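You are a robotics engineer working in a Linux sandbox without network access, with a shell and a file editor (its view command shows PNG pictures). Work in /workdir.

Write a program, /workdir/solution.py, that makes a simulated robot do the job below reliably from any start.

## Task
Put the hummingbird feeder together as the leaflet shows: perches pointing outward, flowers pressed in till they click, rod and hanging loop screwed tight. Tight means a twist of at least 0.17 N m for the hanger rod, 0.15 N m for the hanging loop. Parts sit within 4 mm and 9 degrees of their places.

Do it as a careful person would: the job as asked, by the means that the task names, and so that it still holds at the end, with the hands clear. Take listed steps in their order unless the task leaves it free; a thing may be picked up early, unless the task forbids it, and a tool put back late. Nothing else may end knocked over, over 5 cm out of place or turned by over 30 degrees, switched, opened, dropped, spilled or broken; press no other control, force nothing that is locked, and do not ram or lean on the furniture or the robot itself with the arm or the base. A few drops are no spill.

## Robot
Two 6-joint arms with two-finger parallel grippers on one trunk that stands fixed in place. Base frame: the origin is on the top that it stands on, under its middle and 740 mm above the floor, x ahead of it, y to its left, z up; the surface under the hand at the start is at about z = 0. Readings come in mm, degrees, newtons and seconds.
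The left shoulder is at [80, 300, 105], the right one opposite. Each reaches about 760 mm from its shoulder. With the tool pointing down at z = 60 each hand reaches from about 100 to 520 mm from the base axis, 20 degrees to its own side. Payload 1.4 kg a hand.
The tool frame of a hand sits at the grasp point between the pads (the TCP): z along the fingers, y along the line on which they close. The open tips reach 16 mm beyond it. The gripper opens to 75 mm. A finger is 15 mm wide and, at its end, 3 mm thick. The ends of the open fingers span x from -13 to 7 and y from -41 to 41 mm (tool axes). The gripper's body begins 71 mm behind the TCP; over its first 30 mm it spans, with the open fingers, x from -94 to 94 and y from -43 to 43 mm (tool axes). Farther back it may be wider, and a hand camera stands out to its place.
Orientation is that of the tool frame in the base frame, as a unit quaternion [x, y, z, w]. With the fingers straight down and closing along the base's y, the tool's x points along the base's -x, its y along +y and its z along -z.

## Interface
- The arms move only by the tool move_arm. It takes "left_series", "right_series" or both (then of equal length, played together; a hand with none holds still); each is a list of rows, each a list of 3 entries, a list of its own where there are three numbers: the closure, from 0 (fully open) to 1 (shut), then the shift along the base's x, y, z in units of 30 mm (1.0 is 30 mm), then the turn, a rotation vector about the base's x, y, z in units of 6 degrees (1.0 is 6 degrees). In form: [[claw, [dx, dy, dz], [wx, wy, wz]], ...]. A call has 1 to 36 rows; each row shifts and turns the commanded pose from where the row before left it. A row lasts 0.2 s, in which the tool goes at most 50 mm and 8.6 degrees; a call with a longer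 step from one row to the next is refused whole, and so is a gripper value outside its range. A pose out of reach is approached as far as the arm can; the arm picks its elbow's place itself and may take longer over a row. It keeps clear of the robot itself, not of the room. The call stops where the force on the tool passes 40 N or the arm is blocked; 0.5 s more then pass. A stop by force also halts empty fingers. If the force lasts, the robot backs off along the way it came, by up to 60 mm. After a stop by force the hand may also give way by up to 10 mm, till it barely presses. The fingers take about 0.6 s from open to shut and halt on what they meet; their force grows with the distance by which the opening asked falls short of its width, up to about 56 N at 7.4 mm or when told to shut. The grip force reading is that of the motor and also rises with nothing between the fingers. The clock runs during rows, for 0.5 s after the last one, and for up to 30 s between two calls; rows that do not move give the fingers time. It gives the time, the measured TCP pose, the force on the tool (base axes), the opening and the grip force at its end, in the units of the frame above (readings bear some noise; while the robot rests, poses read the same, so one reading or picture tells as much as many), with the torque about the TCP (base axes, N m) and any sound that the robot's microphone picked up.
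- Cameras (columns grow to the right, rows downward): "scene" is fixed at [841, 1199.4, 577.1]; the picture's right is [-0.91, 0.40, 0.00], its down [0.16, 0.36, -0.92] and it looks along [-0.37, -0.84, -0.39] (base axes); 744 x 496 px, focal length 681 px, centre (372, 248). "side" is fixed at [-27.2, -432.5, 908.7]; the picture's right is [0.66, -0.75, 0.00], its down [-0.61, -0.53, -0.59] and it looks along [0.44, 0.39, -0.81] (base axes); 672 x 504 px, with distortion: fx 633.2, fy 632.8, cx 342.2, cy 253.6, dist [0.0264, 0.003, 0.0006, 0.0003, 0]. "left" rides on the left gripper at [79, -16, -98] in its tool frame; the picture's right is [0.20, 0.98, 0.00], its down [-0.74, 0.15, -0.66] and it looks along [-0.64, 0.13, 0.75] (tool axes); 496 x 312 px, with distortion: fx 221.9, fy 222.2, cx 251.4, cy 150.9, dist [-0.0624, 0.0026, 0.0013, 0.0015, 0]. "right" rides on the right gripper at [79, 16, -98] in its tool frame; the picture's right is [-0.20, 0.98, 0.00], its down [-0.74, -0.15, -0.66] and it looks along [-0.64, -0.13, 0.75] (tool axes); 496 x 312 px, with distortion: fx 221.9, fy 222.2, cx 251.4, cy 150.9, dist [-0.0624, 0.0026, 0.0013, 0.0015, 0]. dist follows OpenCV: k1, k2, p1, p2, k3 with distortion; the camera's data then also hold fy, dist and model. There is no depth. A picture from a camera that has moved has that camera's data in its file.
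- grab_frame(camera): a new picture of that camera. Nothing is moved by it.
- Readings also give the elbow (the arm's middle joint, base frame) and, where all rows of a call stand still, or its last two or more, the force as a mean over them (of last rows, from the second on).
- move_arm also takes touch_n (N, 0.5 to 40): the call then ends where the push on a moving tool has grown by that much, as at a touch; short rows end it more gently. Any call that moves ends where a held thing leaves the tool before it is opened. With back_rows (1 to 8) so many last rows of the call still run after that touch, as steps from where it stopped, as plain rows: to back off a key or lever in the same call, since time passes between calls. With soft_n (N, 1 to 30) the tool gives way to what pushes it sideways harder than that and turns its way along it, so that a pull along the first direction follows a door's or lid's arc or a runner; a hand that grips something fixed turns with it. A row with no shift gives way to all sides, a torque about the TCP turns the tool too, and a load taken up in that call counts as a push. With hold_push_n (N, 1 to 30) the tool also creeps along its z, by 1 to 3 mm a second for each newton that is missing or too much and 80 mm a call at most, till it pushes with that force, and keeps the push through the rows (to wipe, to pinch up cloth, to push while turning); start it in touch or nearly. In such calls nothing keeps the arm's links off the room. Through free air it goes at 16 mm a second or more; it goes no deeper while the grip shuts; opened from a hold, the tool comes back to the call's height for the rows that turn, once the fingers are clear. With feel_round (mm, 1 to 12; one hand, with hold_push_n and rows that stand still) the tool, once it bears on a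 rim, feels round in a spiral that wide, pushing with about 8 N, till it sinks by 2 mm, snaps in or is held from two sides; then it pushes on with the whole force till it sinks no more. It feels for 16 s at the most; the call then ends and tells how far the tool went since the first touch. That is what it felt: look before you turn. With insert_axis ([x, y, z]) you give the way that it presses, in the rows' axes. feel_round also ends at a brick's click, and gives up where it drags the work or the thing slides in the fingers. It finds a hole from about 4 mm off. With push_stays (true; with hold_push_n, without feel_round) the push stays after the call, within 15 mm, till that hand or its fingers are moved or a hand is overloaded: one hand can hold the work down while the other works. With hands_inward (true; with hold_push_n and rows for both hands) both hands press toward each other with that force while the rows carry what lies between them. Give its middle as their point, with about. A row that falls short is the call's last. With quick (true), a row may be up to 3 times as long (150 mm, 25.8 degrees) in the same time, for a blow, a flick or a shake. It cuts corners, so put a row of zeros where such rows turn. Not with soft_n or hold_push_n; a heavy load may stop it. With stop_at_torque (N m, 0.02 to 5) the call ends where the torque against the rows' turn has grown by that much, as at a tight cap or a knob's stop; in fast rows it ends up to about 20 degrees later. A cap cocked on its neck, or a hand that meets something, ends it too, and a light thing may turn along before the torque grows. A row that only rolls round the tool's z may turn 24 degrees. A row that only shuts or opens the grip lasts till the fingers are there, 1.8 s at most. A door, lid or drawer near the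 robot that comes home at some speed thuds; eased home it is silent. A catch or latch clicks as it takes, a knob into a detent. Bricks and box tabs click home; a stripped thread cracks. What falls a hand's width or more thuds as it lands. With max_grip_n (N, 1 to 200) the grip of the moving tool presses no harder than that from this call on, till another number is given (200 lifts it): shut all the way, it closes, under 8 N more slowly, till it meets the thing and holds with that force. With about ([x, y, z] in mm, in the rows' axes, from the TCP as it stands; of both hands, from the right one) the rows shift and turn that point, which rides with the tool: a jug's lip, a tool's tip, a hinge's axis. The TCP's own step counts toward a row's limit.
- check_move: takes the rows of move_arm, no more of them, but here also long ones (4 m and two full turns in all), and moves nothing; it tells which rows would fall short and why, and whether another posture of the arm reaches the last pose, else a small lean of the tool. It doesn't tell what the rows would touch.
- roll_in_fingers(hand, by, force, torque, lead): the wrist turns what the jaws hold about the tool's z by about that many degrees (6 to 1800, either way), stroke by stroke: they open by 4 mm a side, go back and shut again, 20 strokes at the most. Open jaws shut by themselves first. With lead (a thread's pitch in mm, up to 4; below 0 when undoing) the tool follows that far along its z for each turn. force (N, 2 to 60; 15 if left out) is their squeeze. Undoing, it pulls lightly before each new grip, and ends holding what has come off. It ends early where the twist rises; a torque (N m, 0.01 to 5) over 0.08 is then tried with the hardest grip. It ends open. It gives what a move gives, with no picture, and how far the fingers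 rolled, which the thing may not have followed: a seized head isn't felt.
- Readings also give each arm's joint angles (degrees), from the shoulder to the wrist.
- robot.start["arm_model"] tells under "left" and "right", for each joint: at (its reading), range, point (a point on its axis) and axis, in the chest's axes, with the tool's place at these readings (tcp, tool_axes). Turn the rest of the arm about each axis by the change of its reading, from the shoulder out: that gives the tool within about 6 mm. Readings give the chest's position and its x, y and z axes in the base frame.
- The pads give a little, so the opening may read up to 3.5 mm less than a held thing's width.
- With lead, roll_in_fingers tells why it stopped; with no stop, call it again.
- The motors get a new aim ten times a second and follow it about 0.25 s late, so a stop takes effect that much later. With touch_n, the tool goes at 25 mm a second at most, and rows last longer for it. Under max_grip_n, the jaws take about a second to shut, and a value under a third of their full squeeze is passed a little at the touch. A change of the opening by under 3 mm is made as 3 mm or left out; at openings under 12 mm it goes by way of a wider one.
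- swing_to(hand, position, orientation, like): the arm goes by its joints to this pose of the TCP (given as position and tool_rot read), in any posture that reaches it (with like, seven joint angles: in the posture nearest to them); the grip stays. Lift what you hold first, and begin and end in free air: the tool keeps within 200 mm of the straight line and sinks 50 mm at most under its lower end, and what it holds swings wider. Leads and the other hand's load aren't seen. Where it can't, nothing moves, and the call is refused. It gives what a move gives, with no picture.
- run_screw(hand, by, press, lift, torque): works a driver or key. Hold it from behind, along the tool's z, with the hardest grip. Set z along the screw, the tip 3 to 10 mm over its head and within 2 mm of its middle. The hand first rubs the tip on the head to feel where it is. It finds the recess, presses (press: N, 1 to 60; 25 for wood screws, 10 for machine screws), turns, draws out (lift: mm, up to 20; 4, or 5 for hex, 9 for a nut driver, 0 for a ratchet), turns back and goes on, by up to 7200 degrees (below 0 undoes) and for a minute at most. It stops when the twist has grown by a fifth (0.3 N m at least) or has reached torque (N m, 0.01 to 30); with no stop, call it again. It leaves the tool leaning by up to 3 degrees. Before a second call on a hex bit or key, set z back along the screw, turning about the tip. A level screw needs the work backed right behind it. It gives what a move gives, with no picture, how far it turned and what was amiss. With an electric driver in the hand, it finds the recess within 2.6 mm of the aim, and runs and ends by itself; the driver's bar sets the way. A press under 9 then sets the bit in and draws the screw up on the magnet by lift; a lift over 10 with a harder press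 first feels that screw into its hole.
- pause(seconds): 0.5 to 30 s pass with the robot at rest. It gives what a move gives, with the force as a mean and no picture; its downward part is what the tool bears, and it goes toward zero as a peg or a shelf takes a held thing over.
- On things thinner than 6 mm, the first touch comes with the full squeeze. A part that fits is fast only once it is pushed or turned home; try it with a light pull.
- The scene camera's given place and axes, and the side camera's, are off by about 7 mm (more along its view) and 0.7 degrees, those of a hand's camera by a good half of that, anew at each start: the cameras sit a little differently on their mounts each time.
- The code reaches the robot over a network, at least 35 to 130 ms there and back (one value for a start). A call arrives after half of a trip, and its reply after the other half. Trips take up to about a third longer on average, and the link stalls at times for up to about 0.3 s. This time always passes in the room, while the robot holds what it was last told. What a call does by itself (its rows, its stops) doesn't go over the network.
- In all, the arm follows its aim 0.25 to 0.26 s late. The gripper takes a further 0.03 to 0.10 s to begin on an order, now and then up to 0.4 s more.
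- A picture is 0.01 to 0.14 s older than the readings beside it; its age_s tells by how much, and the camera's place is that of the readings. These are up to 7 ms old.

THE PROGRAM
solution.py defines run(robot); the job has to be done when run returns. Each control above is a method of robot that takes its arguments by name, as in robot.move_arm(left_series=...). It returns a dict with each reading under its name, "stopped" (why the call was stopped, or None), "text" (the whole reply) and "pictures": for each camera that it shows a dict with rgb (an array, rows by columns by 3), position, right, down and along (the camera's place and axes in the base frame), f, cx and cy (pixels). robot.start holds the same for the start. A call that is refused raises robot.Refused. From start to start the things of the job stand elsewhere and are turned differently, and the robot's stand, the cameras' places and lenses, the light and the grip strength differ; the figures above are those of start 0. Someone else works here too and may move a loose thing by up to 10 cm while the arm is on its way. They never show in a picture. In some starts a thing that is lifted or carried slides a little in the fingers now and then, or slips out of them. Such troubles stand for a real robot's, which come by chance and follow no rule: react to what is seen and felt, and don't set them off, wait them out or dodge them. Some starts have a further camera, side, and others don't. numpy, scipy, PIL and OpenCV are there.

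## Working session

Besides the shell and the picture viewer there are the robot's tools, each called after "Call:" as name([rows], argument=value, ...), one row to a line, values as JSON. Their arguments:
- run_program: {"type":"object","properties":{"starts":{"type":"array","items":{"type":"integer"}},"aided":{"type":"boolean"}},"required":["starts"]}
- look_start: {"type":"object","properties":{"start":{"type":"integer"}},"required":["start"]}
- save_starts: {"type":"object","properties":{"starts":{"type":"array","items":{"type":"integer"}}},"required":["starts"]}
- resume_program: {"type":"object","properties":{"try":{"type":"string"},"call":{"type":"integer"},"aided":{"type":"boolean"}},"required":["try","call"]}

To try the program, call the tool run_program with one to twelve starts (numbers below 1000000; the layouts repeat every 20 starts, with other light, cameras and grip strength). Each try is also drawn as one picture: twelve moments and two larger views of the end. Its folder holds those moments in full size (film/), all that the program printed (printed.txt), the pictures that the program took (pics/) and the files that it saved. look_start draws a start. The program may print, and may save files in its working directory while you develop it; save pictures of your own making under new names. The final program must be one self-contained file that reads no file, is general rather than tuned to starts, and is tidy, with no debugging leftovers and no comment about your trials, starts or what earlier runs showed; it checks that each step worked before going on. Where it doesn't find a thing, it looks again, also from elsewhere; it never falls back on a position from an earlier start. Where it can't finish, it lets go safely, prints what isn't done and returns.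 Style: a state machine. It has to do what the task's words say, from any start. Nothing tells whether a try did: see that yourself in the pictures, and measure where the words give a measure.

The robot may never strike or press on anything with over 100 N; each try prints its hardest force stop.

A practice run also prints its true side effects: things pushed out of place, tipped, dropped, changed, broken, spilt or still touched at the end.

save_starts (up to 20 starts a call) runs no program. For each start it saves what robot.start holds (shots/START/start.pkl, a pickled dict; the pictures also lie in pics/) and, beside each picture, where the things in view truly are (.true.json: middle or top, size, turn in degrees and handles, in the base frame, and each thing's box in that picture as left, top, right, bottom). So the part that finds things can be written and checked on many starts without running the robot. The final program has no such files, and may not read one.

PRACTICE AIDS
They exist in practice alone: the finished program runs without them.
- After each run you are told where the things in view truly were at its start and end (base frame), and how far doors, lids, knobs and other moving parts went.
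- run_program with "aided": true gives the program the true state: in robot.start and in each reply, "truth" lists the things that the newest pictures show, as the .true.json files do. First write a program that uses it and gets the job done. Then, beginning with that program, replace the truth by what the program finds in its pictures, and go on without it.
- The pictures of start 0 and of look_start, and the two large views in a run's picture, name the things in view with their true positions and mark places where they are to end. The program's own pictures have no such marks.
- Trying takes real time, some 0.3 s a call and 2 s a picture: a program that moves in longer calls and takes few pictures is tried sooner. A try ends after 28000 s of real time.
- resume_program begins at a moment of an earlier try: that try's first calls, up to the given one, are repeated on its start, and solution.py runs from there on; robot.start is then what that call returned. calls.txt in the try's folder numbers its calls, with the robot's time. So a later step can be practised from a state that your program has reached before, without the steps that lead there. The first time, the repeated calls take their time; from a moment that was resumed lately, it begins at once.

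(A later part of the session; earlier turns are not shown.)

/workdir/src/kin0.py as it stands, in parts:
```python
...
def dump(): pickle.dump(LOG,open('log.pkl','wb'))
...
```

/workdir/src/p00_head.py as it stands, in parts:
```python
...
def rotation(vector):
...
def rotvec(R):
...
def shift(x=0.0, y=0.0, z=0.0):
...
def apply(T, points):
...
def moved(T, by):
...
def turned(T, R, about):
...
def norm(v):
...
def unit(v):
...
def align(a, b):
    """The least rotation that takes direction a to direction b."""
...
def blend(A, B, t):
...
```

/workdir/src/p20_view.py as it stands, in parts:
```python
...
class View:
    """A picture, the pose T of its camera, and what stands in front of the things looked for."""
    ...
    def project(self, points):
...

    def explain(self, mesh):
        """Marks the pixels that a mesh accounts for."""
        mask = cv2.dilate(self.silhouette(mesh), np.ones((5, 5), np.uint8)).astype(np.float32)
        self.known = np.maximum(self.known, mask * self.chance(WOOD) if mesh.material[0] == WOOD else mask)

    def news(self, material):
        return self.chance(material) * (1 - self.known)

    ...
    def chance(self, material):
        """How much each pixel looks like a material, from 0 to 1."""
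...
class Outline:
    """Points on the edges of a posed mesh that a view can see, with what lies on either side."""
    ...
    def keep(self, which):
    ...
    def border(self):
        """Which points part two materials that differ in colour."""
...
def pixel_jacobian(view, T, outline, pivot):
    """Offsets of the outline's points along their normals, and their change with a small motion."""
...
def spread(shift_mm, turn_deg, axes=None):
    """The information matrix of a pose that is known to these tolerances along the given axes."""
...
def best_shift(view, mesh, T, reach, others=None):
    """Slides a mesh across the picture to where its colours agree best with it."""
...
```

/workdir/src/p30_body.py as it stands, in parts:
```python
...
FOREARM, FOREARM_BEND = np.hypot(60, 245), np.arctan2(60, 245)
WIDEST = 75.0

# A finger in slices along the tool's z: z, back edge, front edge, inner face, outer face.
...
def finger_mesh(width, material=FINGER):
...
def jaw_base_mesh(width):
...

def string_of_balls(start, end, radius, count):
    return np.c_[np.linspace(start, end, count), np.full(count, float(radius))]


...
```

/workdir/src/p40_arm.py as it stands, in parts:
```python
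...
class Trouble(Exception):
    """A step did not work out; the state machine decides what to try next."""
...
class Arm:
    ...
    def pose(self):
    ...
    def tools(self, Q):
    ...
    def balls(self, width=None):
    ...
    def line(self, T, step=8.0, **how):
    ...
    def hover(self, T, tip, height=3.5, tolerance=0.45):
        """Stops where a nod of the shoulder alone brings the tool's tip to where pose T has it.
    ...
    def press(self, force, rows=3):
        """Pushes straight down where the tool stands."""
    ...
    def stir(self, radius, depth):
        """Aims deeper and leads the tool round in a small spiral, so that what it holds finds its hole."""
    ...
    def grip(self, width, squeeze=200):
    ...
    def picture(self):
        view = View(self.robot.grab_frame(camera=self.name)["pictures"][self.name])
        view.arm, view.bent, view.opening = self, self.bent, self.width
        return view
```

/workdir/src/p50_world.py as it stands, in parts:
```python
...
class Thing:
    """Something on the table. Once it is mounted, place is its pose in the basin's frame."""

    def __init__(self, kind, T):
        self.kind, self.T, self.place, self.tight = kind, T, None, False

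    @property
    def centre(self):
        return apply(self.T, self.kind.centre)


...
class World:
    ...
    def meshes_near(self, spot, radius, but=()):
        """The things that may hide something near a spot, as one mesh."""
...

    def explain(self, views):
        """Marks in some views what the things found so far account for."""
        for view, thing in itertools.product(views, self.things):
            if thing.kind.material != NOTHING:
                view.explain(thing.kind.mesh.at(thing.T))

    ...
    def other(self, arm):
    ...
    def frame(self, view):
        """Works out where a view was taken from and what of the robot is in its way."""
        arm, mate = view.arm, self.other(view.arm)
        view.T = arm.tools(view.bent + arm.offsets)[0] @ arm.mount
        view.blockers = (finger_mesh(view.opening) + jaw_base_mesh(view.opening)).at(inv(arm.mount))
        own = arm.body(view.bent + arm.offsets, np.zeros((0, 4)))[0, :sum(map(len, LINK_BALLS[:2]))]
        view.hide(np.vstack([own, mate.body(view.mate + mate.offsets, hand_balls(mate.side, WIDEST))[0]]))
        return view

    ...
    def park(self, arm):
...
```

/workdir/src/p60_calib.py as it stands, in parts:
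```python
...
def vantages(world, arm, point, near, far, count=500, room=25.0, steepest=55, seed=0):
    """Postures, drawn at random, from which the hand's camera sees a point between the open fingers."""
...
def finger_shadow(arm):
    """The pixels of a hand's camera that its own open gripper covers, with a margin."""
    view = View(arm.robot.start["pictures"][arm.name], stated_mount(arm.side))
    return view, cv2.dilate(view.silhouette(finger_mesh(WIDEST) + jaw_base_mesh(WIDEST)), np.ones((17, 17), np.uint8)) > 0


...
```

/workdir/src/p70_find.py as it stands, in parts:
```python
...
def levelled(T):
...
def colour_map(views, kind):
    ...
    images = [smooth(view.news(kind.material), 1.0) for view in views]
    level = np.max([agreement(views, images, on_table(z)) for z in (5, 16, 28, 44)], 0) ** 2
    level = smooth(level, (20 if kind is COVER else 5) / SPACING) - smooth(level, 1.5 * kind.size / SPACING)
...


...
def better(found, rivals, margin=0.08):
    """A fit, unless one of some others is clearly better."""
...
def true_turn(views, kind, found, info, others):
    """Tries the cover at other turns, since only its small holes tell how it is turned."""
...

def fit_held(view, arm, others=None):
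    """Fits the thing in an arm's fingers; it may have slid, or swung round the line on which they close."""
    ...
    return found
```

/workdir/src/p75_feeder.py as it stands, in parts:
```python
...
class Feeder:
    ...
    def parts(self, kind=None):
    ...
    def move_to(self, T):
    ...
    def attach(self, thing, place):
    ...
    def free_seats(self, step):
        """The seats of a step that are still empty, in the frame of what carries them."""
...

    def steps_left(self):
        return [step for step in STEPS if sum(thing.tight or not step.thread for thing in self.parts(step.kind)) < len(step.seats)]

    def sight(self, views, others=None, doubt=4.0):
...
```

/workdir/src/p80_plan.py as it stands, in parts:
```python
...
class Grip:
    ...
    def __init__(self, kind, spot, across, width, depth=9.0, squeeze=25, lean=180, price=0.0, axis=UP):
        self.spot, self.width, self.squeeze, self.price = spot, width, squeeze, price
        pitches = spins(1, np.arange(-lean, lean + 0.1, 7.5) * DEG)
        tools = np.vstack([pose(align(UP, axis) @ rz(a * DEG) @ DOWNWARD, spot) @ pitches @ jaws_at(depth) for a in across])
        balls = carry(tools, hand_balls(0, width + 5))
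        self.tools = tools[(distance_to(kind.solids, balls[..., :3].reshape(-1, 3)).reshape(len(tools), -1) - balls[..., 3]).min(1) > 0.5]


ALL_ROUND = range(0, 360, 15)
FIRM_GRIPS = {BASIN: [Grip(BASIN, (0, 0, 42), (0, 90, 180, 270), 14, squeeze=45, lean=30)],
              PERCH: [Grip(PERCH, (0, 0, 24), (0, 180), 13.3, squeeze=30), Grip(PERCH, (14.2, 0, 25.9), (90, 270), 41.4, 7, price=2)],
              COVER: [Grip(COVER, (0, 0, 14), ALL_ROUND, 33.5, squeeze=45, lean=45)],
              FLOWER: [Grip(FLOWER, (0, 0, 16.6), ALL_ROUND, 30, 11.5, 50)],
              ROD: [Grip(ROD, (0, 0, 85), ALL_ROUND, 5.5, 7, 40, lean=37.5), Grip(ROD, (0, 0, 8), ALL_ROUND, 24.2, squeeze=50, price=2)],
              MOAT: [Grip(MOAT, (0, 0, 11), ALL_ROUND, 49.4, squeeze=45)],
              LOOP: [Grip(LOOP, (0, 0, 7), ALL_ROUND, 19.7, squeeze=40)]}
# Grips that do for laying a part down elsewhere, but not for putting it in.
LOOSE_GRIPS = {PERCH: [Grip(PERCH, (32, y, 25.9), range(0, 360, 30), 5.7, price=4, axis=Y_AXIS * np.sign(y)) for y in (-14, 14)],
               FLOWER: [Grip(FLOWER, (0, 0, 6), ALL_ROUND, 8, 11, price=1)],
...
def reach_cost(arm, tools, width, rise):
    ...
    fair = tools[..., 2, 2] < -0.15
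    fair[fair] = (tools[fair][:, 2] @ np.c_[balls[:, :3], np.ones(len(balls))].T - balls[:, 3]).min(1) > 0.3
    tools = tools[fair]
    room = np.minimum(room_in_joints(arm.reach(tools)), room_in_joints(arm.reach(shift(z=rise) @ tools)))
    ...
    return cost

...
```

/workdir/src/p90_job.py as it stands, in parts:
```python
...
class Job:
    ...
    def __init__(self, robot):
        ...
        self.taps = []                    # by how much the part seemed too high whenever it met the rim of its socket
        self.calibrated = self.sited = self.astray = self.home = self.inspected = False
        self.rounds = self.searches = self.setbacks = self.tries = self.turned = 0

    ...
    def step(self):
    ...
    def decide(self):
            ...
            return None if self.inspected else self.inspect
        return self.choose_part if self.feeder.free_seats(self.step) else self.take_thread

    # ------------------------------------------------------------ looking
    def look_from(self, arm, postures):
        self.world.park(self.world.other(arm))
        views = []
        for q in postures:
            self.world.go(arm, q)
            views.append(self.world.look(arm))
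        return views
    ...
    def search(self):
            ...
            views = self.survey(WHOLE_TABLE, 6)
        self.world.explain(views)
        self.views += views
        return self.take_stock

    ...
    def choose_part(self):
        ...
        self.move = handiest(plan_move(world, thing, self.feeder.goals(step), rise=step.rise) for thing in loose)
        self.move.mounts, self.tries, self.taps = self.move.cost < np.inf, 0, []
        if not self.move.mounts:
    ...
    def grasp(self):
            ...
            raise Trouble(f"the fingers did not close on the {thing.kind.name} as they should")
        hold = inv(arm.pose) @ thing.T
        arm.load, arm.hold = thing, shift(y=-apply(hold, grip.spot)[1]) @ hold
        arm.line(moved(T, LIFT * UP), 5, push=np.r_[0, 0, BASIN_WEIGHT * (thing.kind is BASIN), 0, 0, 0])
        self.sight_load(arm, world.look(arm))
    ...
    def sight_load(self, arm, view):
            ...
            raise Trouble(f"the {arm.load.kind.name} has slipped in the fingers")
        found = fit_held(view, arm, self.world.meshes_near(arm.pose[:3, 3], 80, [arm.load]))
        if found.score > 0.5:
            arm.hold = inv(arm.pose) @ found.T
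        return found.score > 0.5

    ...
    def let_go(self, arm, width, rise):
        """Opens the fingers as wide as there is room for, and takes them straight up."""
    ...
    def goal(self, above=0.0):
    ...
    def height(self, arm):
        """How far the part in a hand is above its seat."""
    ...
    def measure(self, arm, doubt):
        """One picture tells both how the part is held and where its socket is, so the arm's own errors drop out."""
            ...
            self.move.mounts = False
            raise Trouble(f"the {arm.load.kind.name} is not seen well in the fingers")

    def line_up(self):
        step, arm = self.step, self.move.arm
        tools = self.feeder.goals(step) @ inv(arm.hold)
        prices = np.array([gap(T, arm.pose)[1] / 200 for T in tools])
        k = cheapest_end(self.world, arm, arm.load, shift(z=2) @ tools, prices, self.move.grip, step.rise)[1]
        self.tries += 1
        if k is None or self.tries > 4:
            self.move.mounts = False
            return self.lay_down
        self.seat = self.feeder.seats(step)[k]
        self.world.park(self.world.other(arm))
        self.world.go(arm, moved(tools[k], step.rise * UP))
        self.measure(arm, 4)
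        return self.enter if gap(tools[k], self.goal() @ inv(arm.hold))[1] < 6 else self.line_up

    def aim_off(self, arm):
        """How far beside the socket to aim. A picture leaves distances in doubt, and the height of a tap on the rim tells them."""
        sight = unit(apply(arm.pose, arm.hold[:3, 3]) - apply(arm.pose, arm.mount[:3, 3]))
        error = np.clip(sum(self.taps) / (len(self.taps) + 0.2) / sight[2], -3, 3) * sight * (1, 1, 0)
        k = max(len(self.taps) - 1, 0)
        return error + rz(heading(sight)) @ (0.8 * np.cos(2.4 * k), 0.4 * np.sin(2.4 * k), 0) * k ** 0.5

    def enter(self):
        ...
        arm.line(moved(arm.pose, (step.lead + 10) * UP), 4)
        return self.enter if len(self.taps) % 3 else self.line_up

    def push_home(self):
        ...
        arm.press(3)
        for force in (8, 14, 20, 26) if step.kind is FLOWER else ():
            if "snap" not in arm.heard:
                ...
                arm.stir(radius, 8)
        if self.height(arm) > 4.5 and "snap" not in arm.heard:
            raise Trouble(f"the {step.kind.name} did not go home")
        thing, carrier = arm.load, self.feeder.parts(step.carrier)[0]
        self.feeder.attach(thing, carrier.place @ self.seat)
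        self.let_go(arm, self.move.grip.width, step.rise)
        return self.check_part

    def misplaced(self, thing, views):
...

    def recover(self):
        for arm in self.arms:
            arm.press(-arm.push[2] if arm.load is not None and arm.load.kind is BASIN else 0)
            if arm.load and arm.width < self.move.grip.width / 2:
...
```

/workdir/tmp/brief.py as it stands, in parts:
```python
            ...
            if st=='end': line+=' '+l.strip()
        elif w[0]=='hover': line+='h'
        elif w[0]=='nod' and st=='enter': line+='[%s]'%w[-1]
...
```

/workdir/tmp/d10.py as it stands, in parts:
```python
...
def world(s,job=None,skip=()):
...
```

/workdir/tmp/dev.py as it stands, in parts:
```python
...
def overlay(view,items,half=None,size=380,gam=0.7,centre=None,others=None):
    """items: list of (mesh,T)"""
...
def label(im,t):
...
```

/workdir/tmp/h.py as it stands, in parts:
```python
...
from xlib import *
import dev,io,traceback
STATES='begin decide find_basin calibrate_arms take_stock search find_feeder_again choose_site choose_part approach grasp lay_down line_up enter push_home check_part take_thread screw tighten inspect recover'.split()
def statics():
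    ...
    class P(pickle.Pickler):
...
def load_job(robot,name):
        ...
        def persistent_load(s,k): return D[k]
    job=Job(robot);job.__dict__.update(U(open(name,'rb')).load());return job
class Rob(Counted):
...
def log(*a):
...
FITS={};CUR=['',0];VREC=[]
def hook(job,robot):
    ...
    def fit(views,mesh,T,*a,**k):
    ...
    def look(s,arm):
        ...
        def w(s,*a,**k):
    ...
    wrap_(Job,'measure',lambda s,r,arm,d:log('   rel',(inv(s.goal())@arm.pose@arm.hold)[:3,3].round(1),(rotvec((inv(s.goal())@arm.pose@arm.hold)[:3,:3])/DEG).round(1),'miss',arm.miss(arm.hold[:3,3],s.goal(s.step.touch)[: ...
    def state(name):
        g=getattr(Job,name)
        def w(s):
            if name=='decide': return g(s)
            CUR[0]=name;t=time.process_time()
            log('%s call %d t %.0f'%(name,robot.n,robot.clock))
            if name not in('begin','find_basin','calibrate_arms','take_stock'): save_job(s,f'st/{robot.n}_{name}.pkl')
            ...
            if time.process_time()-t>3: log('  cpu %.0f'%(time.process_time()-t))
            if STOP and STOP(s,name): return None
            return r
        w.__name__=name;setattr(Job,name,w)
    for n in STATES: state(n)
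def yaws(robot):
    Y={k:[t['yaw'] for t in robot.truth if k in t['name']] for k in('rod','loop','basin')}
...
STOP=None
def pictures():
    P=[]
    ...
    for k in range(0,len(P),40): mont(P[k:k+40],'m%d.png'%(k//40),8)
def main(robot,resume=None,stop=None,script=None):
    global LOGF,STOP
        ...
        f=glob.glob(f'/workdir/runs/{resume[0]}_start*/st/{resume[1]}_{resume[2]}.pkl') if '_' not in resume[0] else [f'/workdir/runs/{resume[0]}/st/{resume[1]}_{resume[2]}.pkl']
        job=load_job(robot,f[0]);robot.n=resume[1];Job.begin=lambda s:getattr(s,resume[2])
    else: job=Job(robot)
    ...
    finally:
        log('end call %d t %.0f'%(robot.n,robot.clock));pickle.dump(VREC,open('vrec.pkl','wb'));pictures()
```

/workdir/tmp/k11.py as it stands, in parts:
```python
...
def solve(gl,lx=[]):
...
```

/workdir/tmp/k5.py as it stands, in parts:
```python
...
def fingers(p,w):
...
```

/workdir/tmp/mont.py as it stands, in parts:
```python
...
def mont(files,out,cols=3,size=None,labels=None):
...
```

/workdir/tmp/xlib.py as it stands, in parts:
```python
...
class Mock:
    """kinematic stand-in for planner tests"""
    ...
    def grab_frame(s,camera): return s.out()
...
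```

```bash
cd /workdir && python - <<'EOF'
p='tmp/h.py';s=open(p).read()
# keep only tiles, not views
s=s.replace('''            if STOP and STOP(s,name): return None
''','''            if STOP and STOP(s,name): return None
''').replace('''            CUR[0]=name;t=time.process_time()
''','''            CUR[0]=name;t=time.process_time();tiles()
''')
a=s.index('def pictures():');b=s.index('def main(')
s=s[:a]+'''TILES={}
def tiles():
    for n,(v,st_,D) in sorted(FITS.items()):
        L=sorted(D.values(),key=lambda d:len(d[0].V));small=L[0]
        TILES[n]=label(overlay(v,[(m,T) for m,T,_ in L],half=None if len(L)==1 else 95,size=240,centre=None if len(L)==1 else v.project(apply(small[1],small[0].V.mean(0)))[0]),'%d %s '%(n,st_[:6])+' '.join('%.2f'%d[2] for d in L))
    FITS.clear()
def pictures():
    tiles();P=[TILES[n] for n in sorted(TILES)]
    for k in range(0,len(P),40): mont(P[k:k+40],'m%d.png'%(k//40),8)
    pickle.dump(TILES,open('tiles.pkl','wb'))
'''+s[b:]
s=s.replace('''log('end call %d t %.0f'%(robot.n,robot.clock))''','''log('end call %d t %.0f cpu %.0f wall %.0f mem %.0f'%(robot.n,robot.clock,time.process_time(),time.time()-T0,resource.getrusage(resource.RUSAGE_SELF).ru_maxrss/1024))''').replace('import dev,io,traceback','import dev,io,traceback,resource\nT0=time.time()')
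s=s.replace("push_home check_part","push_home press_flower check_part")
s=s.replace("    for n in STATES: state(n)","    for n in STATES:\n        if hasattr(Job,n): state(n)")
s=s.replace("job=load_job(robot,f[0]);","job=load_job(robot,f[0]);")
open(p,'w').write(s)
EOF
cat > tmp/x_flower.py <<'EOF'
from h import *
import h
def tz(job,robot,thing):
    job.world.look(job.move.arm);return [(t['centre'],t['tilt']) for t in robot.truth if 'flower' in t['name'] and norm(thing.centre-t['centre'])<15]
def script(job,robot):
    arm=job.move.arm;thing=arm.load;h.CUR[0]='push_home';step=job.step
    arm.line(moved(arm.pose,-job.height(arm)*UP),2.5,free=False);arm.press(3)
    for f in (8,14,20): arm.press(f,4)
    arm.stir(3,0);arm.stir(6,0)
    log(tz(job,robot,thing),arm.heard.split())
    carrier=job.feeder.parts(step.carrier)[0];job.feeder.attach(thing,carrier.place@job.seat)
    job.let_go(arm,30,step.rise);log(tz(job,robot,thing))
    arm.grip(0,10);tip=np.array([1.2,0,14.]);top=apply(thing.T,(0,0,21.7))
    T=moved(arm.pose,top-apply(arm.pose,tip))
    arm.hover(T,tip,4,0.8);arm.nod(tip,top[2]-3)
    for f in (5,10,15,20,25,30,34,37):
        try: arm.press(f,4)
        except Trouble as e: log(e)
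        log(f,(apply(arm.pose,tip)-top).round(1),tz(job,robot,thing),arm.heard.split())
        if 'snap' in arm.heard: break
    arm.press(0);arm.line(moved(arm.pose,30*UP));log(tz(job,robot,thing))
EOF
cat > solution.py <<'EOF'
import sys;sys.path.insert(0,'/workdir/tmp')
import h,x_flower
def run(robot): h.main(robot,resume=('042_start0',404,'push_home'),script=x_flower.script)
EOF
(for i in $(seq 40); do top -b -n1 | sed -n 7,11p | cut -c1-90; sleep 15; done > tmp/top.txt 2>&1 &)
```

```text
(no output)
```

Call:
resume_program(try="042_start0", call=404, aided=true)

```text
start 0: the program ran to its end; ended at 886 s after 24 calls; force stops 0; side effects: none; picture: runs/043_start0/film.png
truly, at the start (base frame, mm): feeder basin middle [428.0, 37.0, 34.0], turned -9.0 degrees; feeder cover middle [224.0, -247.0, 10.0], turned -66.0 degrees; bird perch middle [593.0, 464.0, 6.0], turned 56.0 degrees; bird perch middle [498.0, 214.0, 6.0], turned 81.0 degrees; bird perch middle [168.0, 180.0, 6.0], turned 112.0 degrees; bird perch middle [178.0, 259.0, 6.0], turned 154.0 degrees; ant moat middle [504.0, -377.0, 16.0], turned 89.0 degrees; feeding flower middle [265.0, 126.0, 11.0], turned -150.0 degrees; feeding flower middle [234.0, 53.0, 11.0], turned -84.0 degrees; feeding flower middle [502.0, 318.0, 11.0], turned -155.0 degrees; feeding flower middle [275.0, 313.0, 11.0], turned -56.0 degrees; hanger rod middle [470.0, -210.0, 66.0], turned -90.0 degrees; hanging loop middle [510.0, -124.0, 8.0], turned 135.0 degrees; leaflet middle [672.0, 12.0, 133.0], turned -92.0 degrees
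truly, at the end (base frame, mm): feeder basin middle [241.0, -62.0, 34.0], turned -54.0 degrees; feeder cover middle [241.0, -62.0, 44.0], turned -54.0 degrees; bird perch middle [322.0, -4.0, 24.0], turned 36.0 degrees; bird perch middle [299.0, -144.0, 24.0], turned -54.0 degrees; bird perch middle [160.0, -121.0, 24.0], turned -144.0 degrees; bird perch middle [182.0, 19.0, 24.0], turned 126.0 degrees; ant moat middle [504.0, -377.0, 16.0], turned 89.0 degrees; feeding flower middle [211.0, -22.0, 40.0], turned -153.0 degrees; feeding flower middle [200.0, -92.0, 40.0], turned -81.0 degrees; feeding flower middle [281.0, -33.0, 40.0], turned -168.0 degrees; feeding flower middle [275.0, 313.0, 11.0], turned -56.0 degrees; hanger rod middle [470.0, -210.0, 66.0], turned -90.0 degrees; hanging loop middle [510.0, -124.0, 8.0], turned 135.0 degrees; leaflet middle [672.0, 12.0, 133.0], turned -92.0 degrees
```

```bash
cd /workdir; cat runs/043_start0/log.txt | cut -c1-150; sed -n 30,40p tmp/top.txt
```

```text
   line err [ 0.1 -0.3  2.2] F [-0.3 -0.2  1.4]  h 2.2
   press 3 F [-0.2 -0.4  1.8]  h 2.8
   press 8 F [ 0.3 -1.1  6.3]  h 2.7
   press 14 F [-0.1  0.4 13. ]  h 2.5
   press 20 F [-0.7  1.5 18.9]  h 2.6
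   stir (3, 0) F [ 0.5 -0.9 20.3]  h 2.1
   stir (6, 0) F [ 0.9 -0.4 19.8]  h 2.3
[] []
   press 0 F [-0.9  1.6  0.6] 
   grip 38 -> 38.0 g 0.1
   line err [ 0.8 -0.   0. ] F [-0.2  0.  -1.5] 
[([281.0, -32.0, 41.0], 0)]
   grip 0 -> 0.0 g 6.9
   hover miss [0.2 0.2] n 418 
   nod to 48.1 at 53.7 F [-1.6  1.7  2.3] 
   press 5 F [-0.3 -1.   3.5] 
5 [ 0.7 -0.4  3.4] [([281.0, -32.0, 41.0], 0)] []
   press 10 F [-0.1 -0.8  7.7] 
10 [ 0.6 -0.7  3.4] [([281.0, -32.0, 41.0], 1)] []
  heard snap
   press 15 F [-0.7 -0.2 12.4] 
15 [ 0.6 -0.8  2.4] [([281.0, -33.0, 40.0], 0)] ['snap']
   press 0 F [-0.8  0.5  2.5] 
   line err [ 0.1 -0.6  1.1] F [ 0.   0.1 -1.2] 
[([281.0, -33.0, 40.0], 0)]
end call 428 t 886 cpu 1 wall 617 mem 117
    4 root       0 -20       0      0      0 I   0.0   0.0   0:00.00 kworker/R+
  PID USER      PR  NI    VIRT    RES    SHR S  %CPU  %MEM     TIME+ COMMAND
    1 root      10 -10   66012  13860   9928 S   0.0   0.3   1:11.14 process_a+
    2 root      20   0       0      0      0 S   0.0   0.0   0:00.00 kthreadd
    3 root      20   0       0      0      0 S   0.0   0.0   0:00.00 pool_work+
    4 root       0 -20       0      0      0 I   0.0   0.0   0:00.00 kworker/R+
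  PID USER      PR  NI    VIRT    RES    SHR S  %CPU  %MEM     TIME+ COMMAND
    1 root      10 -10   66012  13860   9928 S   0.0   0.3   1:11.17 process_a+
    2 root      20   0       0      0      0 S   0.0   0.0   0:00.00 kthreadd
    3 root      20   0       0      0      0 S   0.0   0.0   0:00.00 pool_work+
    4 root       0 -20       0      0      0 I   0.0   0.0   0:00.00 kworker/R+
```

```bash
cd /workdir && cat > tmp/ed.py <<'EOF'
def sub(p,*pairs):
    p='/workdir/src/'+p;import glob;p=glob.glob(p+'*')[0];s=open(p).read()
    for a,b in zip(pairs[::2],pairs[1::2]):
        assert s.count(a)==1,(s.count(a),a)
        s=s.replace(a,b)
    open(p,'w').write(s)
def body(p,start,end,new):
    import glob;p=glob.glob('/workdir/src/'+p+'*')[0];s=open(p).read()
    a=s.index(start);b=s.index(end,a+1) if end else len(s)
    open(p,'w').write(s[:a]+new+s[b:])
EOF
cd tmp && python - <<'EOF'
from ed import *
sub('p80','''        self.spot, self.width, self.squeeze, self.price = spot, width, squeeze, price
''','''        self.spot, self.width, self.squeeze, self.price = spot, width, squeeze, price
        self.axis, self.flat = axis, len(across) <= 4
''','''.reshape(len(tools), -1) - balls[..., 3]).min(1) > 0.5]
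''','''.reshape(len(tools), -1) - balls[..., 3]).min(1) > 0.5]

    def squared(self, tool, hold):
        """A hold as the pads enforce it: the part is square to them and midway between them."""
        across = tool[:3, 1] if self.flat else np.cross(np.cross(self.axis, hold[1, :3]), self.axis)
        spot = apply(hold, self.spot)
        return shift(y=-spot[1]) @ turned(hold, align(hold[:3, :3] @ across, Y_AXIS), spot)

    def play(self, T, closing):
        """How far a held part at pose T may be off: it can slide along the pads and swing round the line on which they close."""
        axis = T[:3, :3] @ self.axis
        return spread((2.5, 0.6, 2.5), (0.7, 8, 0.7) if self.flat else (3, 8, 1.5), np.c_[axis, closing, np.cross(axis, closing)])
''','''    fair[fair] = (tools[fair][:, 2] @ np.c_[balls[:, :3], np.ones(len(balls))].T - balls[:, 3]).min(1) > 0.3
''','''    fair[fair] = np.concatenate([(some[:, :3] @ balls[:, :3].T - balls[:, 3]).min(1) + some[:, 3] > 0.3
                                 for some in np.array_split(tools[..., 2, :][fair], fair.sum() // 2000 + 1)])
''')
body('p70','def fit_held(',None,'''def fit_held(view, move, others=None):
    """Fits the thing in an arm's fingers; it may have slid, or swung round the line on which they close."""
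    kind, grip, tool = move.thing.kind, move.grip, move.arm.pose
    prior = tool @ grip.squared(move.tool, move.arm.hold)
    tolerance, pivot = grip.play(prior, tool[:3, 1]), np.array(grip.spot, float)
    found = true_turn([view], kind, fit([view], kind.mesh, tool @ move.arm.hold, tolerance, others, prior=prior, centre=pivot), tolerance, others)
    for swings in ((0,), (-15, 15), (-35, 35)):
        guesses = [turned(prior, rotation(tool[:3, 1] * swing * DEG), apply(prior, pivot)) for swing in swings if found.score < 0.7]
        found = better(found, [fit([view], kind.mesh, best_shift(view, kind.mesh, T, 16, others), tolerance / 3, others, prior=T, centre=pivot)
                               for T in guesses])
    return found


def vagueness(view, point):
    """The covariance of a point that one view has placed: it tells directions far better than distances."""
    sight = unit(point - view.T[:3, 3])
    return 0.35 ** 2 * np.eye(3) + 2.5 ** 2 * np.outer(sight, sight)


def origin_doubt(view, mesh, T, others):
    """The covariance that a fit in a view would leave for a mesh's origin."""
    outline = Outline(view, mesh, T, others, 80)
    outline.keep(outline.border())
    J = pixel_jacobian(view, T, outline, T[:3, 3])[1]
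    return np.linalg.inv(spread(3, 3) + J.T @ J * outline.spacing / 12)[:3, :3]


def watching_posture(world, arm, seed):
    """A posture from which an arm's camera best sees what the other hand's camera leaves in doubt about its load."""
    holder = world.other(arm)
    T, mesh, view = holder.pose @ holder.hold, holder.load.kind.mesh, finger_shadow(arm)[0]
    view.T = holder.pose @ holder.mount
    own = np.linalg.inv(vagueness(view, T[:3, 3]))
    others = world.meshes_near(T[:3, 3], 80, [holder.load]) + gripper_mesh(holder.width).at(holder.pose)

    def doubt(q):
        view.T = arm.tools(q)[0] @ arm.mount
        theirs = vagueness(view, T[:3, 3]) + origin_doubt(view, mesh, T, others)
        return np.diag(np.linalg.inv(own + np.linalg.inv(theirs))) @ (1, 1, 0.2) + 0.001 * norm(T[:3, 3] - view.T[:3, 3])

    return min(vantages(world, arm, T[:3, 3], 170, 280, 5000, 30, 80, seed)[:80], key=doubt, default=None)
''')
sub('p70','for z in (5, 16, 28, 44)]','for z in (5, 16, 28, 42, 54)]')
sub('p30','''def string_of_balls(''','''def gripper_mesh(width):
    return finger_mesh(width) + jaw_base_mesh(width)


def string_of_balls(''','''WIDEST = 75.0
''','''WIDEST, FINGERTIP = 75.0, np.array([1.2, 0.0, 16.0])
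''')
sub('p60','finger_mesh(WIDEST) + jaw_base_mesh(WIDEST)','gripper_mesh(WIDEST)')
sub('p50','(finger_mesh(view.opening) + jaw_base_mesh(view.opening))','gripper_mesh(view.opening)',
'''    def explain(self, views):
        """Marks in some views what the things found so far account for."""''','''    def explain(self, views, bearers=()):
        """Marks in some views what the things found so far account for; other parts may lie on those of some kinds."""''',
'view.explain(thing.kind.mesh.at(thing.T))','view.explain(thing.kind.mesh.at(thing.T), thing.kind in bearers)',
'''    """Something on the table. Once it is mounted, place is its pose in the basin's frame."""''','''    """Something on the table. Once it is mounted, place is its pose in the basin's frame; tight tells that it is fast there."""''')
body('p20','    def explain(self, mesh):','    def news(','''    def explain(self, mesh, bears=False):
        """Marks the pixels that a mesh accounts for; if it may bear other things, only those of its own colour."""
        silhouette, brush, material = self.silhouette(mesh), np.ones((5, 5), np.uint8), mesh.material[0]
        mask = cv2.dilate(silhouette, brush).astype(np.float32)
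        if material == WOOD:
            mask *= self.chance(WOOD)
        elif bears:
            mask -= cv2.erode(silhouette, brush) * (1 - self.chance(material))
        self.known = np.maximum(self.known, mask)

''')
sub('p40','''        view = View(self.robot.grab_frame(camera=self.name)["pictures"][self.name])
''','''        reply = self.robot.grab_frame(camera=self.name)
        self.heard += " " + str(reply.get("heard", ""))
        view = View(reply["pictures"][self.name])
''')
sub('p75','''    def steps_left(self):
        return [step for step in STEPS if sum(thing.tight or not step.thread for thing in self.parts(step.kind)) < len(step.seats)]
''','''    def slack(self, step):
        """The parts of a step that are on, but have yet to be clicked in or screwed tight."""
        return [thing for thing in self.parts(step.kind) if (step.thread or step.kind is FLOWER) and not thing.tight]

    def steps_left(self):
        return [step for step in STEPS if len(self.parts(step.kind)) < len(step.seats) or self.slack(step)]
''')
sub('p90','''        return self.choose_part if self.feeder.free_seats(self.step) else self.take_thread
''','''        if self.feeder.slack(self.step):
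            return self.take_thread if self.step.thread else self.press_flower
        return self.choose_part
''','''        self.calibrated = self.sited = self.astray = self.home = self.inspected = False
''','''        self.calibrated = self.sited = self.astray = self.watched = self.home = self.inspected = False
''','''        self.world.explain(views)
        self.views += views
''','''        self.world.explain(views, (BASIN, COVER) if self.sited else ())
        self.views = (self.views + views)[-40:]
''','''self.move.mounts, self.tries, self.taps = self.move.cost < np.inf, 0, []''','''self.move.mounts, self.watched, self.tries, self.taps = self.move.cost < np.inf, False, 0, []''',
'''        hold = inv(arm.pose) @ thing.T
        arm.load, arm.hold = thing, shift(y=-apply(hold, grip.spot)[1]) @ hold
''','''        arm.load, arm.hold = thing, grip.squared(move.tool, inv(arm.pose) @ thing.T)
''','''        found = fit_held(view, arm, self.world.meshes_near(arm.pose[:3, 3], 80, [arm.load]))
        if found.score > 0.5:
            arm.hold = inv(arm.pose) @ found.T
''','''        found = fit_held(view, self.move, self.world.meshes_near(arm.pose[:3, 3], 80, [arm.load]))
        if found.score > 0.5:
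            hold = inv(arm.pose) @ found.T
            arm.hold = blend(arm.hold, hold, 0.55 if (np.array(gap(hold, arm.hold)) < (1.5, 3)).all() else 1)
''','''            raise Trouble(f"the {arm.load.kind.name} is not seen well in the fingers")
''','''            raise Trouble(f"the {arm.load.kind.name} is not seen well in the fingers")
        if self.watched:
            self.cross_check(arm, view)

    def cross_check(self, arm, own):
        """The other hand's camera looks across the holding hand's line of sight, and corrects where the socket is."""
        feeder, view = self.feeder, self.world.look(self.world.other(arm))
        T, mesh, gripper = arm.pose @ arm.hold, arm.load.kind.mesh, gripper_mesh(arm.width).at(arm.pose)
        whole = fit([view], feeder.mesh(), feeder.T, spread((5, 5, 3), (0.5, 0.5, 2)), mesh.at(T) + gripper, 16, levelled(feeder.T), most=400)
        others = feeder.mesh().at(whole.T) + gripper
        part = fit([view], mesh, best_shift(view, mesh, T, 8, others), spread(3, 3), others, 4, T, np.zeros(3))
        if min(whole.score, part.score) > 0.5:
            miss = (feeder.T @ inv(whole.T) @ part.T - T)[:3, 3]
            mine, theirs = vagueness(own, T[:3, 3]), vagueness(view, T[:3, 3]) + np.linalg.inv(part.info)[:3, :3]
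            feeder.move_to(moved(feeder.T, -mine @ np.linalg.solve(mine + theirs, miss)))

    def post_watcher(self, arm):
        self.rounds += 1
        q = watching_posture(self.world, self.world.other(arm), self.rounds)
        if q is not None:
            self.world.go(self.world.other(arm), q)
            self.watched, self.taps = True, []
''','''        if k is None or self.tries > 4:''','''        if k is None or self.tries > 5:''',
'''        self.world.park(self.world.other(arm))
        self.world.go(arm, moved(tools[k], step.rise * UP))
        self.measure(arm, 4)
        return self.enter if gap(tools[k], self.goal() @ inv(arm.hold))[1] < 6 else self.line_up
''','''        if not self.watched or gap(tools[k], arm.pose)[1] > 10:
            self.world.park(self.world.other(arm))
            self.watched = False
        self.world.go(arm, moved(tools[k], step.rise * UP))
        self.measure(arm, 4)
        if gap(tools[k], self.goal() @ inv(arm.hold))[1] > 6:
            return self.line_up
        if not self.watched and (self.taps or step.kind in (MOAT, LOOP)):
            self.post_watcher(arm)
            self.measure(arm, 2)
        return self.enter
''','''/ sight[2], -3, 3) * sight * (1, 1, 0)
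''','''/ sight[2], -3, 3) * sight * (1, 1, 0) * (not self.watched)
''','''        return self.enter if len(self.taps) % 3 else self.line_up
''','''        return self.enter if len(self.taps) % (4 if self.watched else 2) else self.line_up
''','''        for force in (8, 14, 20, 26) if step.kind is FLOWER else ():''','''        for force in (9, 16) if step.kind is FLOWER else ():''',
'''        if self.height(arm) > 4.5 and "snap" not in arm.heard:
            raise Trouble(f"the {step.kind.name} did not go home")
        thing, carrier = arm.load, self.feeder.parts(step.carrier)[0]
        self.feeder.attach(thing, carrier.place @ self.seat)
        self.let_go(arm, self.move.grip.width, step.rise)
        return self.check_part
''','''        if step.kind is LOOP:
            self.measure(arm, 1.5)
        aside = norm((arm.pose @ arm.hold - self.goal())[:2, 3])
        if "snap" not in arm.heard and not (-2.5 < self.height(arm) < 4.5 and aside < 4):
            raise Trouble(f"the {step.kind.name} did not go home")
        thing, carrier = arm.load, self.feeder.parts(step.carrier)[0]
        self.feeder.attach(thing, carrier.place @ self.seat)
        self.let_go(arm, self.move.grip.width, step.rise)
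        thing.tight, self.tries = step.kind is FLOWER and "snap" in arm.heard, 0
        return self.check_part

    def press_flower(self):
        """Presses a flower that has not clicked yet with the tips of the shut fingers."""
        arm, flower = self.move.arm, self.feeder.slack(self.step)[0]
        tool = flower.T @ inv(arm.hold)
        self.world.go(arm, moved(tool, 25 * UP))
        self.feeder.sight([self.world.look(arm)], doubt=2)
        arm.grip(0, 10)
        top = apply(flower.T, (0, 0, 22))
        arm.hover(moved(tool, top - apply(tool, FINGERTIP)), FINGERTIP, 5, 0.8)
        arm.nod(FINGERTIP, top[2] - 3)
        self.tries += 1
        for force in (10, 16, 22, 28, 33):
            if "snap" not in arm.heard:
                arm.press(force, 4)
        arm.press(0)
        arm.line(moved(arm.pose, 30 * UP), 5)
        arm.grip(self.move.grip.width + SLACK)
        if "snap" not in arm.heard:
            print("a flower does not click, however hard it is pressed")
        flower.tight = "snap" in arm.heard or self.tries > 2
        return self.decide
''','''    def recover(self):
''','''    def recover(self):
        self.watched = False
''')
EOF
cd .. && python - <<'EOF'
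p='tmp/h.py';s=open(p).read()
s=s.replace("    def state(name):","""    _cc=Job.cross_check
    def cc(s,arm,own):
        b=s.feeder.T.copy();_cc(s,arm,own);log('   cross',(s.feeder.T-b)[:3,3].round(1),'sights',*[unit(apply(arm.pose,arm.hold[:3,3])-(a.pose@a.mount)[:3,3]).round(1) for a in (arm,s.world.other(arm))])
    Job.cross_check=cc
    def state(name):""")
s=s.replace("job=Job(robot);job.__dict__.update","job=Job(robot);job.__dict__.update")
open(p,'w').write(s)
p='tmp/brief.py';s=open(p).read()
s=s.replace("        elif w[0]=='hover'","        elif w[0]=='cross' and st=='line_up': line+='W'\n        elif w[0]=='press' and st=='press_flower' and w[1]!='0': line+=' P%s'%w[1]\n        elif w[0]=='hover'")
open(p,'w').write(s)
EOF
cat > tmp/replay.py <<'EOF'
# offline: rebuild logged views
from h import *
from PIL import Image
def view_of(run,n,job):
    rec=[r for r in pickle.load(open(f'/workdir/runs/{run}/vrec.pkl','rb')) if r['n']==n][0]
    arm=[a for a in job.arms if a.side==rec['side']][0];mate=job.world.other(arm)
    f=glob.glob(f'/workdir/runs/{run}/pics/*{n}_{arm.name}.png');f=[x for x in f if int(os.path.basename(x).split('_')[0])==n][0]
    pic=json.load(open(f[:-4]+'.json'));pic['rgb']=np.array(Image.open(f).convert('RGB'))
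    v=View(pic);v.arm,v.bent,v.opening,v.mate,v.white=arm,rec['bent'],rec['opening'],rec['mate'],rec['white']
    for a,b in ((arm,rec['bent']),(mate,rec['mate'])):
        for _ in range(3): a.read=a.read+b-a.bent
    arm.width=rec['opening'];v.n=n
    return job.world.frame(v)
def views_in(run,a,b): return [r['n'] for r in pickle.load(open(f'/workdir/runs/{run}/vrec.pkl','rb')) if a<=r['n']<=b]
def job_of(run,name): return load_job(Mock(int(run.split('start')[1])%20),f'/workdir/runs/{run}/st/{name}.pkl')
EOF
cat > tmp/t1.py <<'EOF'
from replay import *
for run,st_,end in (('042_start2','125_enter',225),('042_start1','639_enter',0),('042_start0','743_enter',757)):
    job=job_of(run,st_);arm=job.move.arm
    t=time.time();q=watching_posture(job.world,job.world.other(arm),1);o=job.world.other(arm);tip=apply(arm.pose,arm.hold[:3,3])
    print(run,'watch',time.time()-t,q is not None and (tip-(o.tools(q)[0]@o.mount)[:3,3]).round(),(tip-(arm.pose@arm.mount)[:3,3]).round())
    if not end: continue
    h0=arm.hold.copy()
    for n in views_in(run,int(st_.split('_')[0]),end)[:22]:
        v=view_of(run,n,job);World.look=lambda s,a:v
        job.measure(arm,1.5);print(n,(arm.hold-h0)[:3,3].round(1),(rotvec(arm.hold[:3,:3]@h0[:3,:3].T)/DEG).round(1),(inv(job.goal())@arm.pose@arm.hold)[:3,3].round(1))
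EOF
cd tmp && python t1.py
```

```text
042_start2 watch 0.12061548233032227 [-113. -113. -223.] [ -24.   59. -146.]Traceback (most recent call last):
  File "/workdir/tmp/t1.py", line 9, in <module>
    v=view_of(run,n,job);World.look=lambda s,a:v
  File "/workdir/tmp/replay.py", line 7, in view_of
    f=glob.glob(f'/workdir/runs/{run}/pics/*{n}_{arm.name}.png');f=[x for x in f if int(os.path.basename(x).split('_')[0])==n][0]
                                                                   ~~~~~~~~~~~~~~~~~~~~~~~~~~~~~~~~~~~~~~~~~~~~~~~~~~~~~~~~~~~^^^
IndexError: list index out of range
```

```bash
cd /workdir && ls runs/042_start2/pics | sort -n | sed -n 60,80p; ls runs/042_start2/pics | wc -l; grep -c grab runs/042_start2/calls.txt; grep grab runs/042_start2/calls.txt | sed -n 36,44p; cat runs/042_start2/pics/$(ls runs/042_start2/pics | sort -n | sed -n 61p) | head -c 600
```

```text
089_left.png
093_left.json
093_left.png
095_left.json
095_left.png
099_left.json
099_left.png
102_left.json
102_left.png
107_left.json
107_left.png
109_left.json
109_left.png
117_left.json
117_left.png
119_left.json
119_left.png
124_left.json
124_left.png
127_left.json
127_left.png
468
230
101 269.4 s grab_frame
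107 275.8 s grab_frame
109 280.1 s grab_frame
111 285.1 s grab_frame
115 300.6 s grab_frame
118 304.4 s grab_frame
123 312.6 s grab_frame
125 317.7 s grab_frame
128 322.2 s grab_frame
{"position": [40.5, 87.6, 308.4], "right": [-0.7301, 0.3547, -0.5842], "down": [0.374, 0.9228, 0.093], "along": [0.572, -0.1506, -0.8063], "f": 221.9, "cx": 251.4, "cy": 150.9, "fy": 222.2, "dist": [-0.0624, 0.0026, 0.0013, 0.0015, 0], "model": "radial", "age_s": 0.038}
```

```bash
cd /workdir/tmp && python - <<'EOF'
s=open('replay.py').read()
a=s.index("    f=glob.glob(");b=s.index("    pic=json")
s=s[:a]+'''    P=sorted([x for x in glob.glob(f'/workdir/runs/{run}/pics/*.png') if int(os.path.basename(x).split('_')[0])>0],key=lambda x:int(os.path.basename(x).split('_')[0]))
    G=[int(l.split()[0]) for l in open(f'/workdir/runs/{run}/calls.txt') if 'grab_frame' in l][-len(P):];f=P[G.index(n)];assert arm.name in f
'''+s[b:]
open('replay.py','w').write(s)
EOF
python t1.py
```

```text
042_start2 watch 0.13157105445861816 [-113. -113. -223.] [ -24.   59. -146.]
125 [-0.   0.1  0. ] [-0.2 -0.  -0.1] [-1.2  0.8 36.3]
128 [0.6 0.3 0.1] [-0.6  1.  -0.2] [ 0.8  0.1 21.6]
134 [0.4 0.3 0.1] [-0.7  0.6 -0.2] [-1.1  2.1 21.2]
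137 [0.2 0.3 0.1] [-0.7  0.4 -0.3] [-1.4  3.9 21. ]
139 [0.3 0.4 0. ] [-0.9  0.4 -0.3] [-1.1  2.9 17.2]
145 [0.  0.5 0.1] [-1.   0.1 -0.4] [-2.8  4.2 19.5]
148 [ 0.4  0.6 -0.1] [-1.   0.6 -0.4] [ 1.2  1.8 22. ]
150 [0.2 0.5 0. ] [-1.   0.3 -0.4] [-1.4  3.3 19.8]
152 [ 0.3  0.5 -0.1] [-1.   0.4 -0.4] [-1.   2.7 18. ]
157 [ 0.2  0.5 -0.2] [-0.9  0.2 -0.4] [-0.4  3.5 18.8]
159 [ 0.1  0.6 -0.2] [-1.1  0.1 -0.4] [-0.4  4.2 18.4]
162 [ 0.1  0.5 -0.2] [-1.   0.  -0.4] [ 0.3  3.1 20.4]
164 [ 0.3  0.6 -0.1] [-1.1  0.5 -0.5] [ 0.9  2.4 17.2]
167 [ 0.1  0.3 -0. ] [-0.6  0.1 -0.3] [-4.5  2.9 32.1]
169 [-0.1  0.2  0.1] [-0.6 -0.1 -0.3] [-0.8  0.7 34.5]
172 [-0.1  0.3  0.2] [-0.6  0.  -0.3] [ 1.4 -0.2 21.1]
174 [1.4 1.  0. ] [-1.7  2.2 -0.6] [ 1.4  1.5 21.8]
176 [0.6 0.8 0.1] [-1.4  1.1 -0.6] [-0.7  4.  20.8]
178 [ 0.4  0.6 -0. ] [-1.2  0.7 -0.5] [-0.5  3.4 17.1]
181 [0.2 0.5 0.1] [-1.1  0.4 -0.5] [-1.4  1.2 19.8]
183 [-0.1  0.6  0.1] [-1.2 -0.1 -0.5] [-2.   2.5 21.3]
187 [-0.   0.3  0.1] [-0.7  0.  -0.3] [-2.9  4.7 20. ]
042_start1 watch 0.14110922813415527 [  -6. -134. -146.] [125.  24.  45.]
042_start0 watch 0.09042835235595703 [  74.  138. -155.] [119. -39.  43.]
743 [ 0.1 -0.  -0.2] [-0.1  0.1 -0.1] [ -4.9  -2.3 -11.8]
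749 [ 0.2 -0.1 -0.2] [ 0.6 -0.2 -0. ] [  5.7   0.8 -26. ]
755 [ 1.1 -0.3 -1.7] [3.8 0.  1. ] [  1.7   0.1 -25.3]
```

```bash
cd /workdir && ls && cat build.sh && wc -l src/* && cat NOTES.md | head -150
```

```text
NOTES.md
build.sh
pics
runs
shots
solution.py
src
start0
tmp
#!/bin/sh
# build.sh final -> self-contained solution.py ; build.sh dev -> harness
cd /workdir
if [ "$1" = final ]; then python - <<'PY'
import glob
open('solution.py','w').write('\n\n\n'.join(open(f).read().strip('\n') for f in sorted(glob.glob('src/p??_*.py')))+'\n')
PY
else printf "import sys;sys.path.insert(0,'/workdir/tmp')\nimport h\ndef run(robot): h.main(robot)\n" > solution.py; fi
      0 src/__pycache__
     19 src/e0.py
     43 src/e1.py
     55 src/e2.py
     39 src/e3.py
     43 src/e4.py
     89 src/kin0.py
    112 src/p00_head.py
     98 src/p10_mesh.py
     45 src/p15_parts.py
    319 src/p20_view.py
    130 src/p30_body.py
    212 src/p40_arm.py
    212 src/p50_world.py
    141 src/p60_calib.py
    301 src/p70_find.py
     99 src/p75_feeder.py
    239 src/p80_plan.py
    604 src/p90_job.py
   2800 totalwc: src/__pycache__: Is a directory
```

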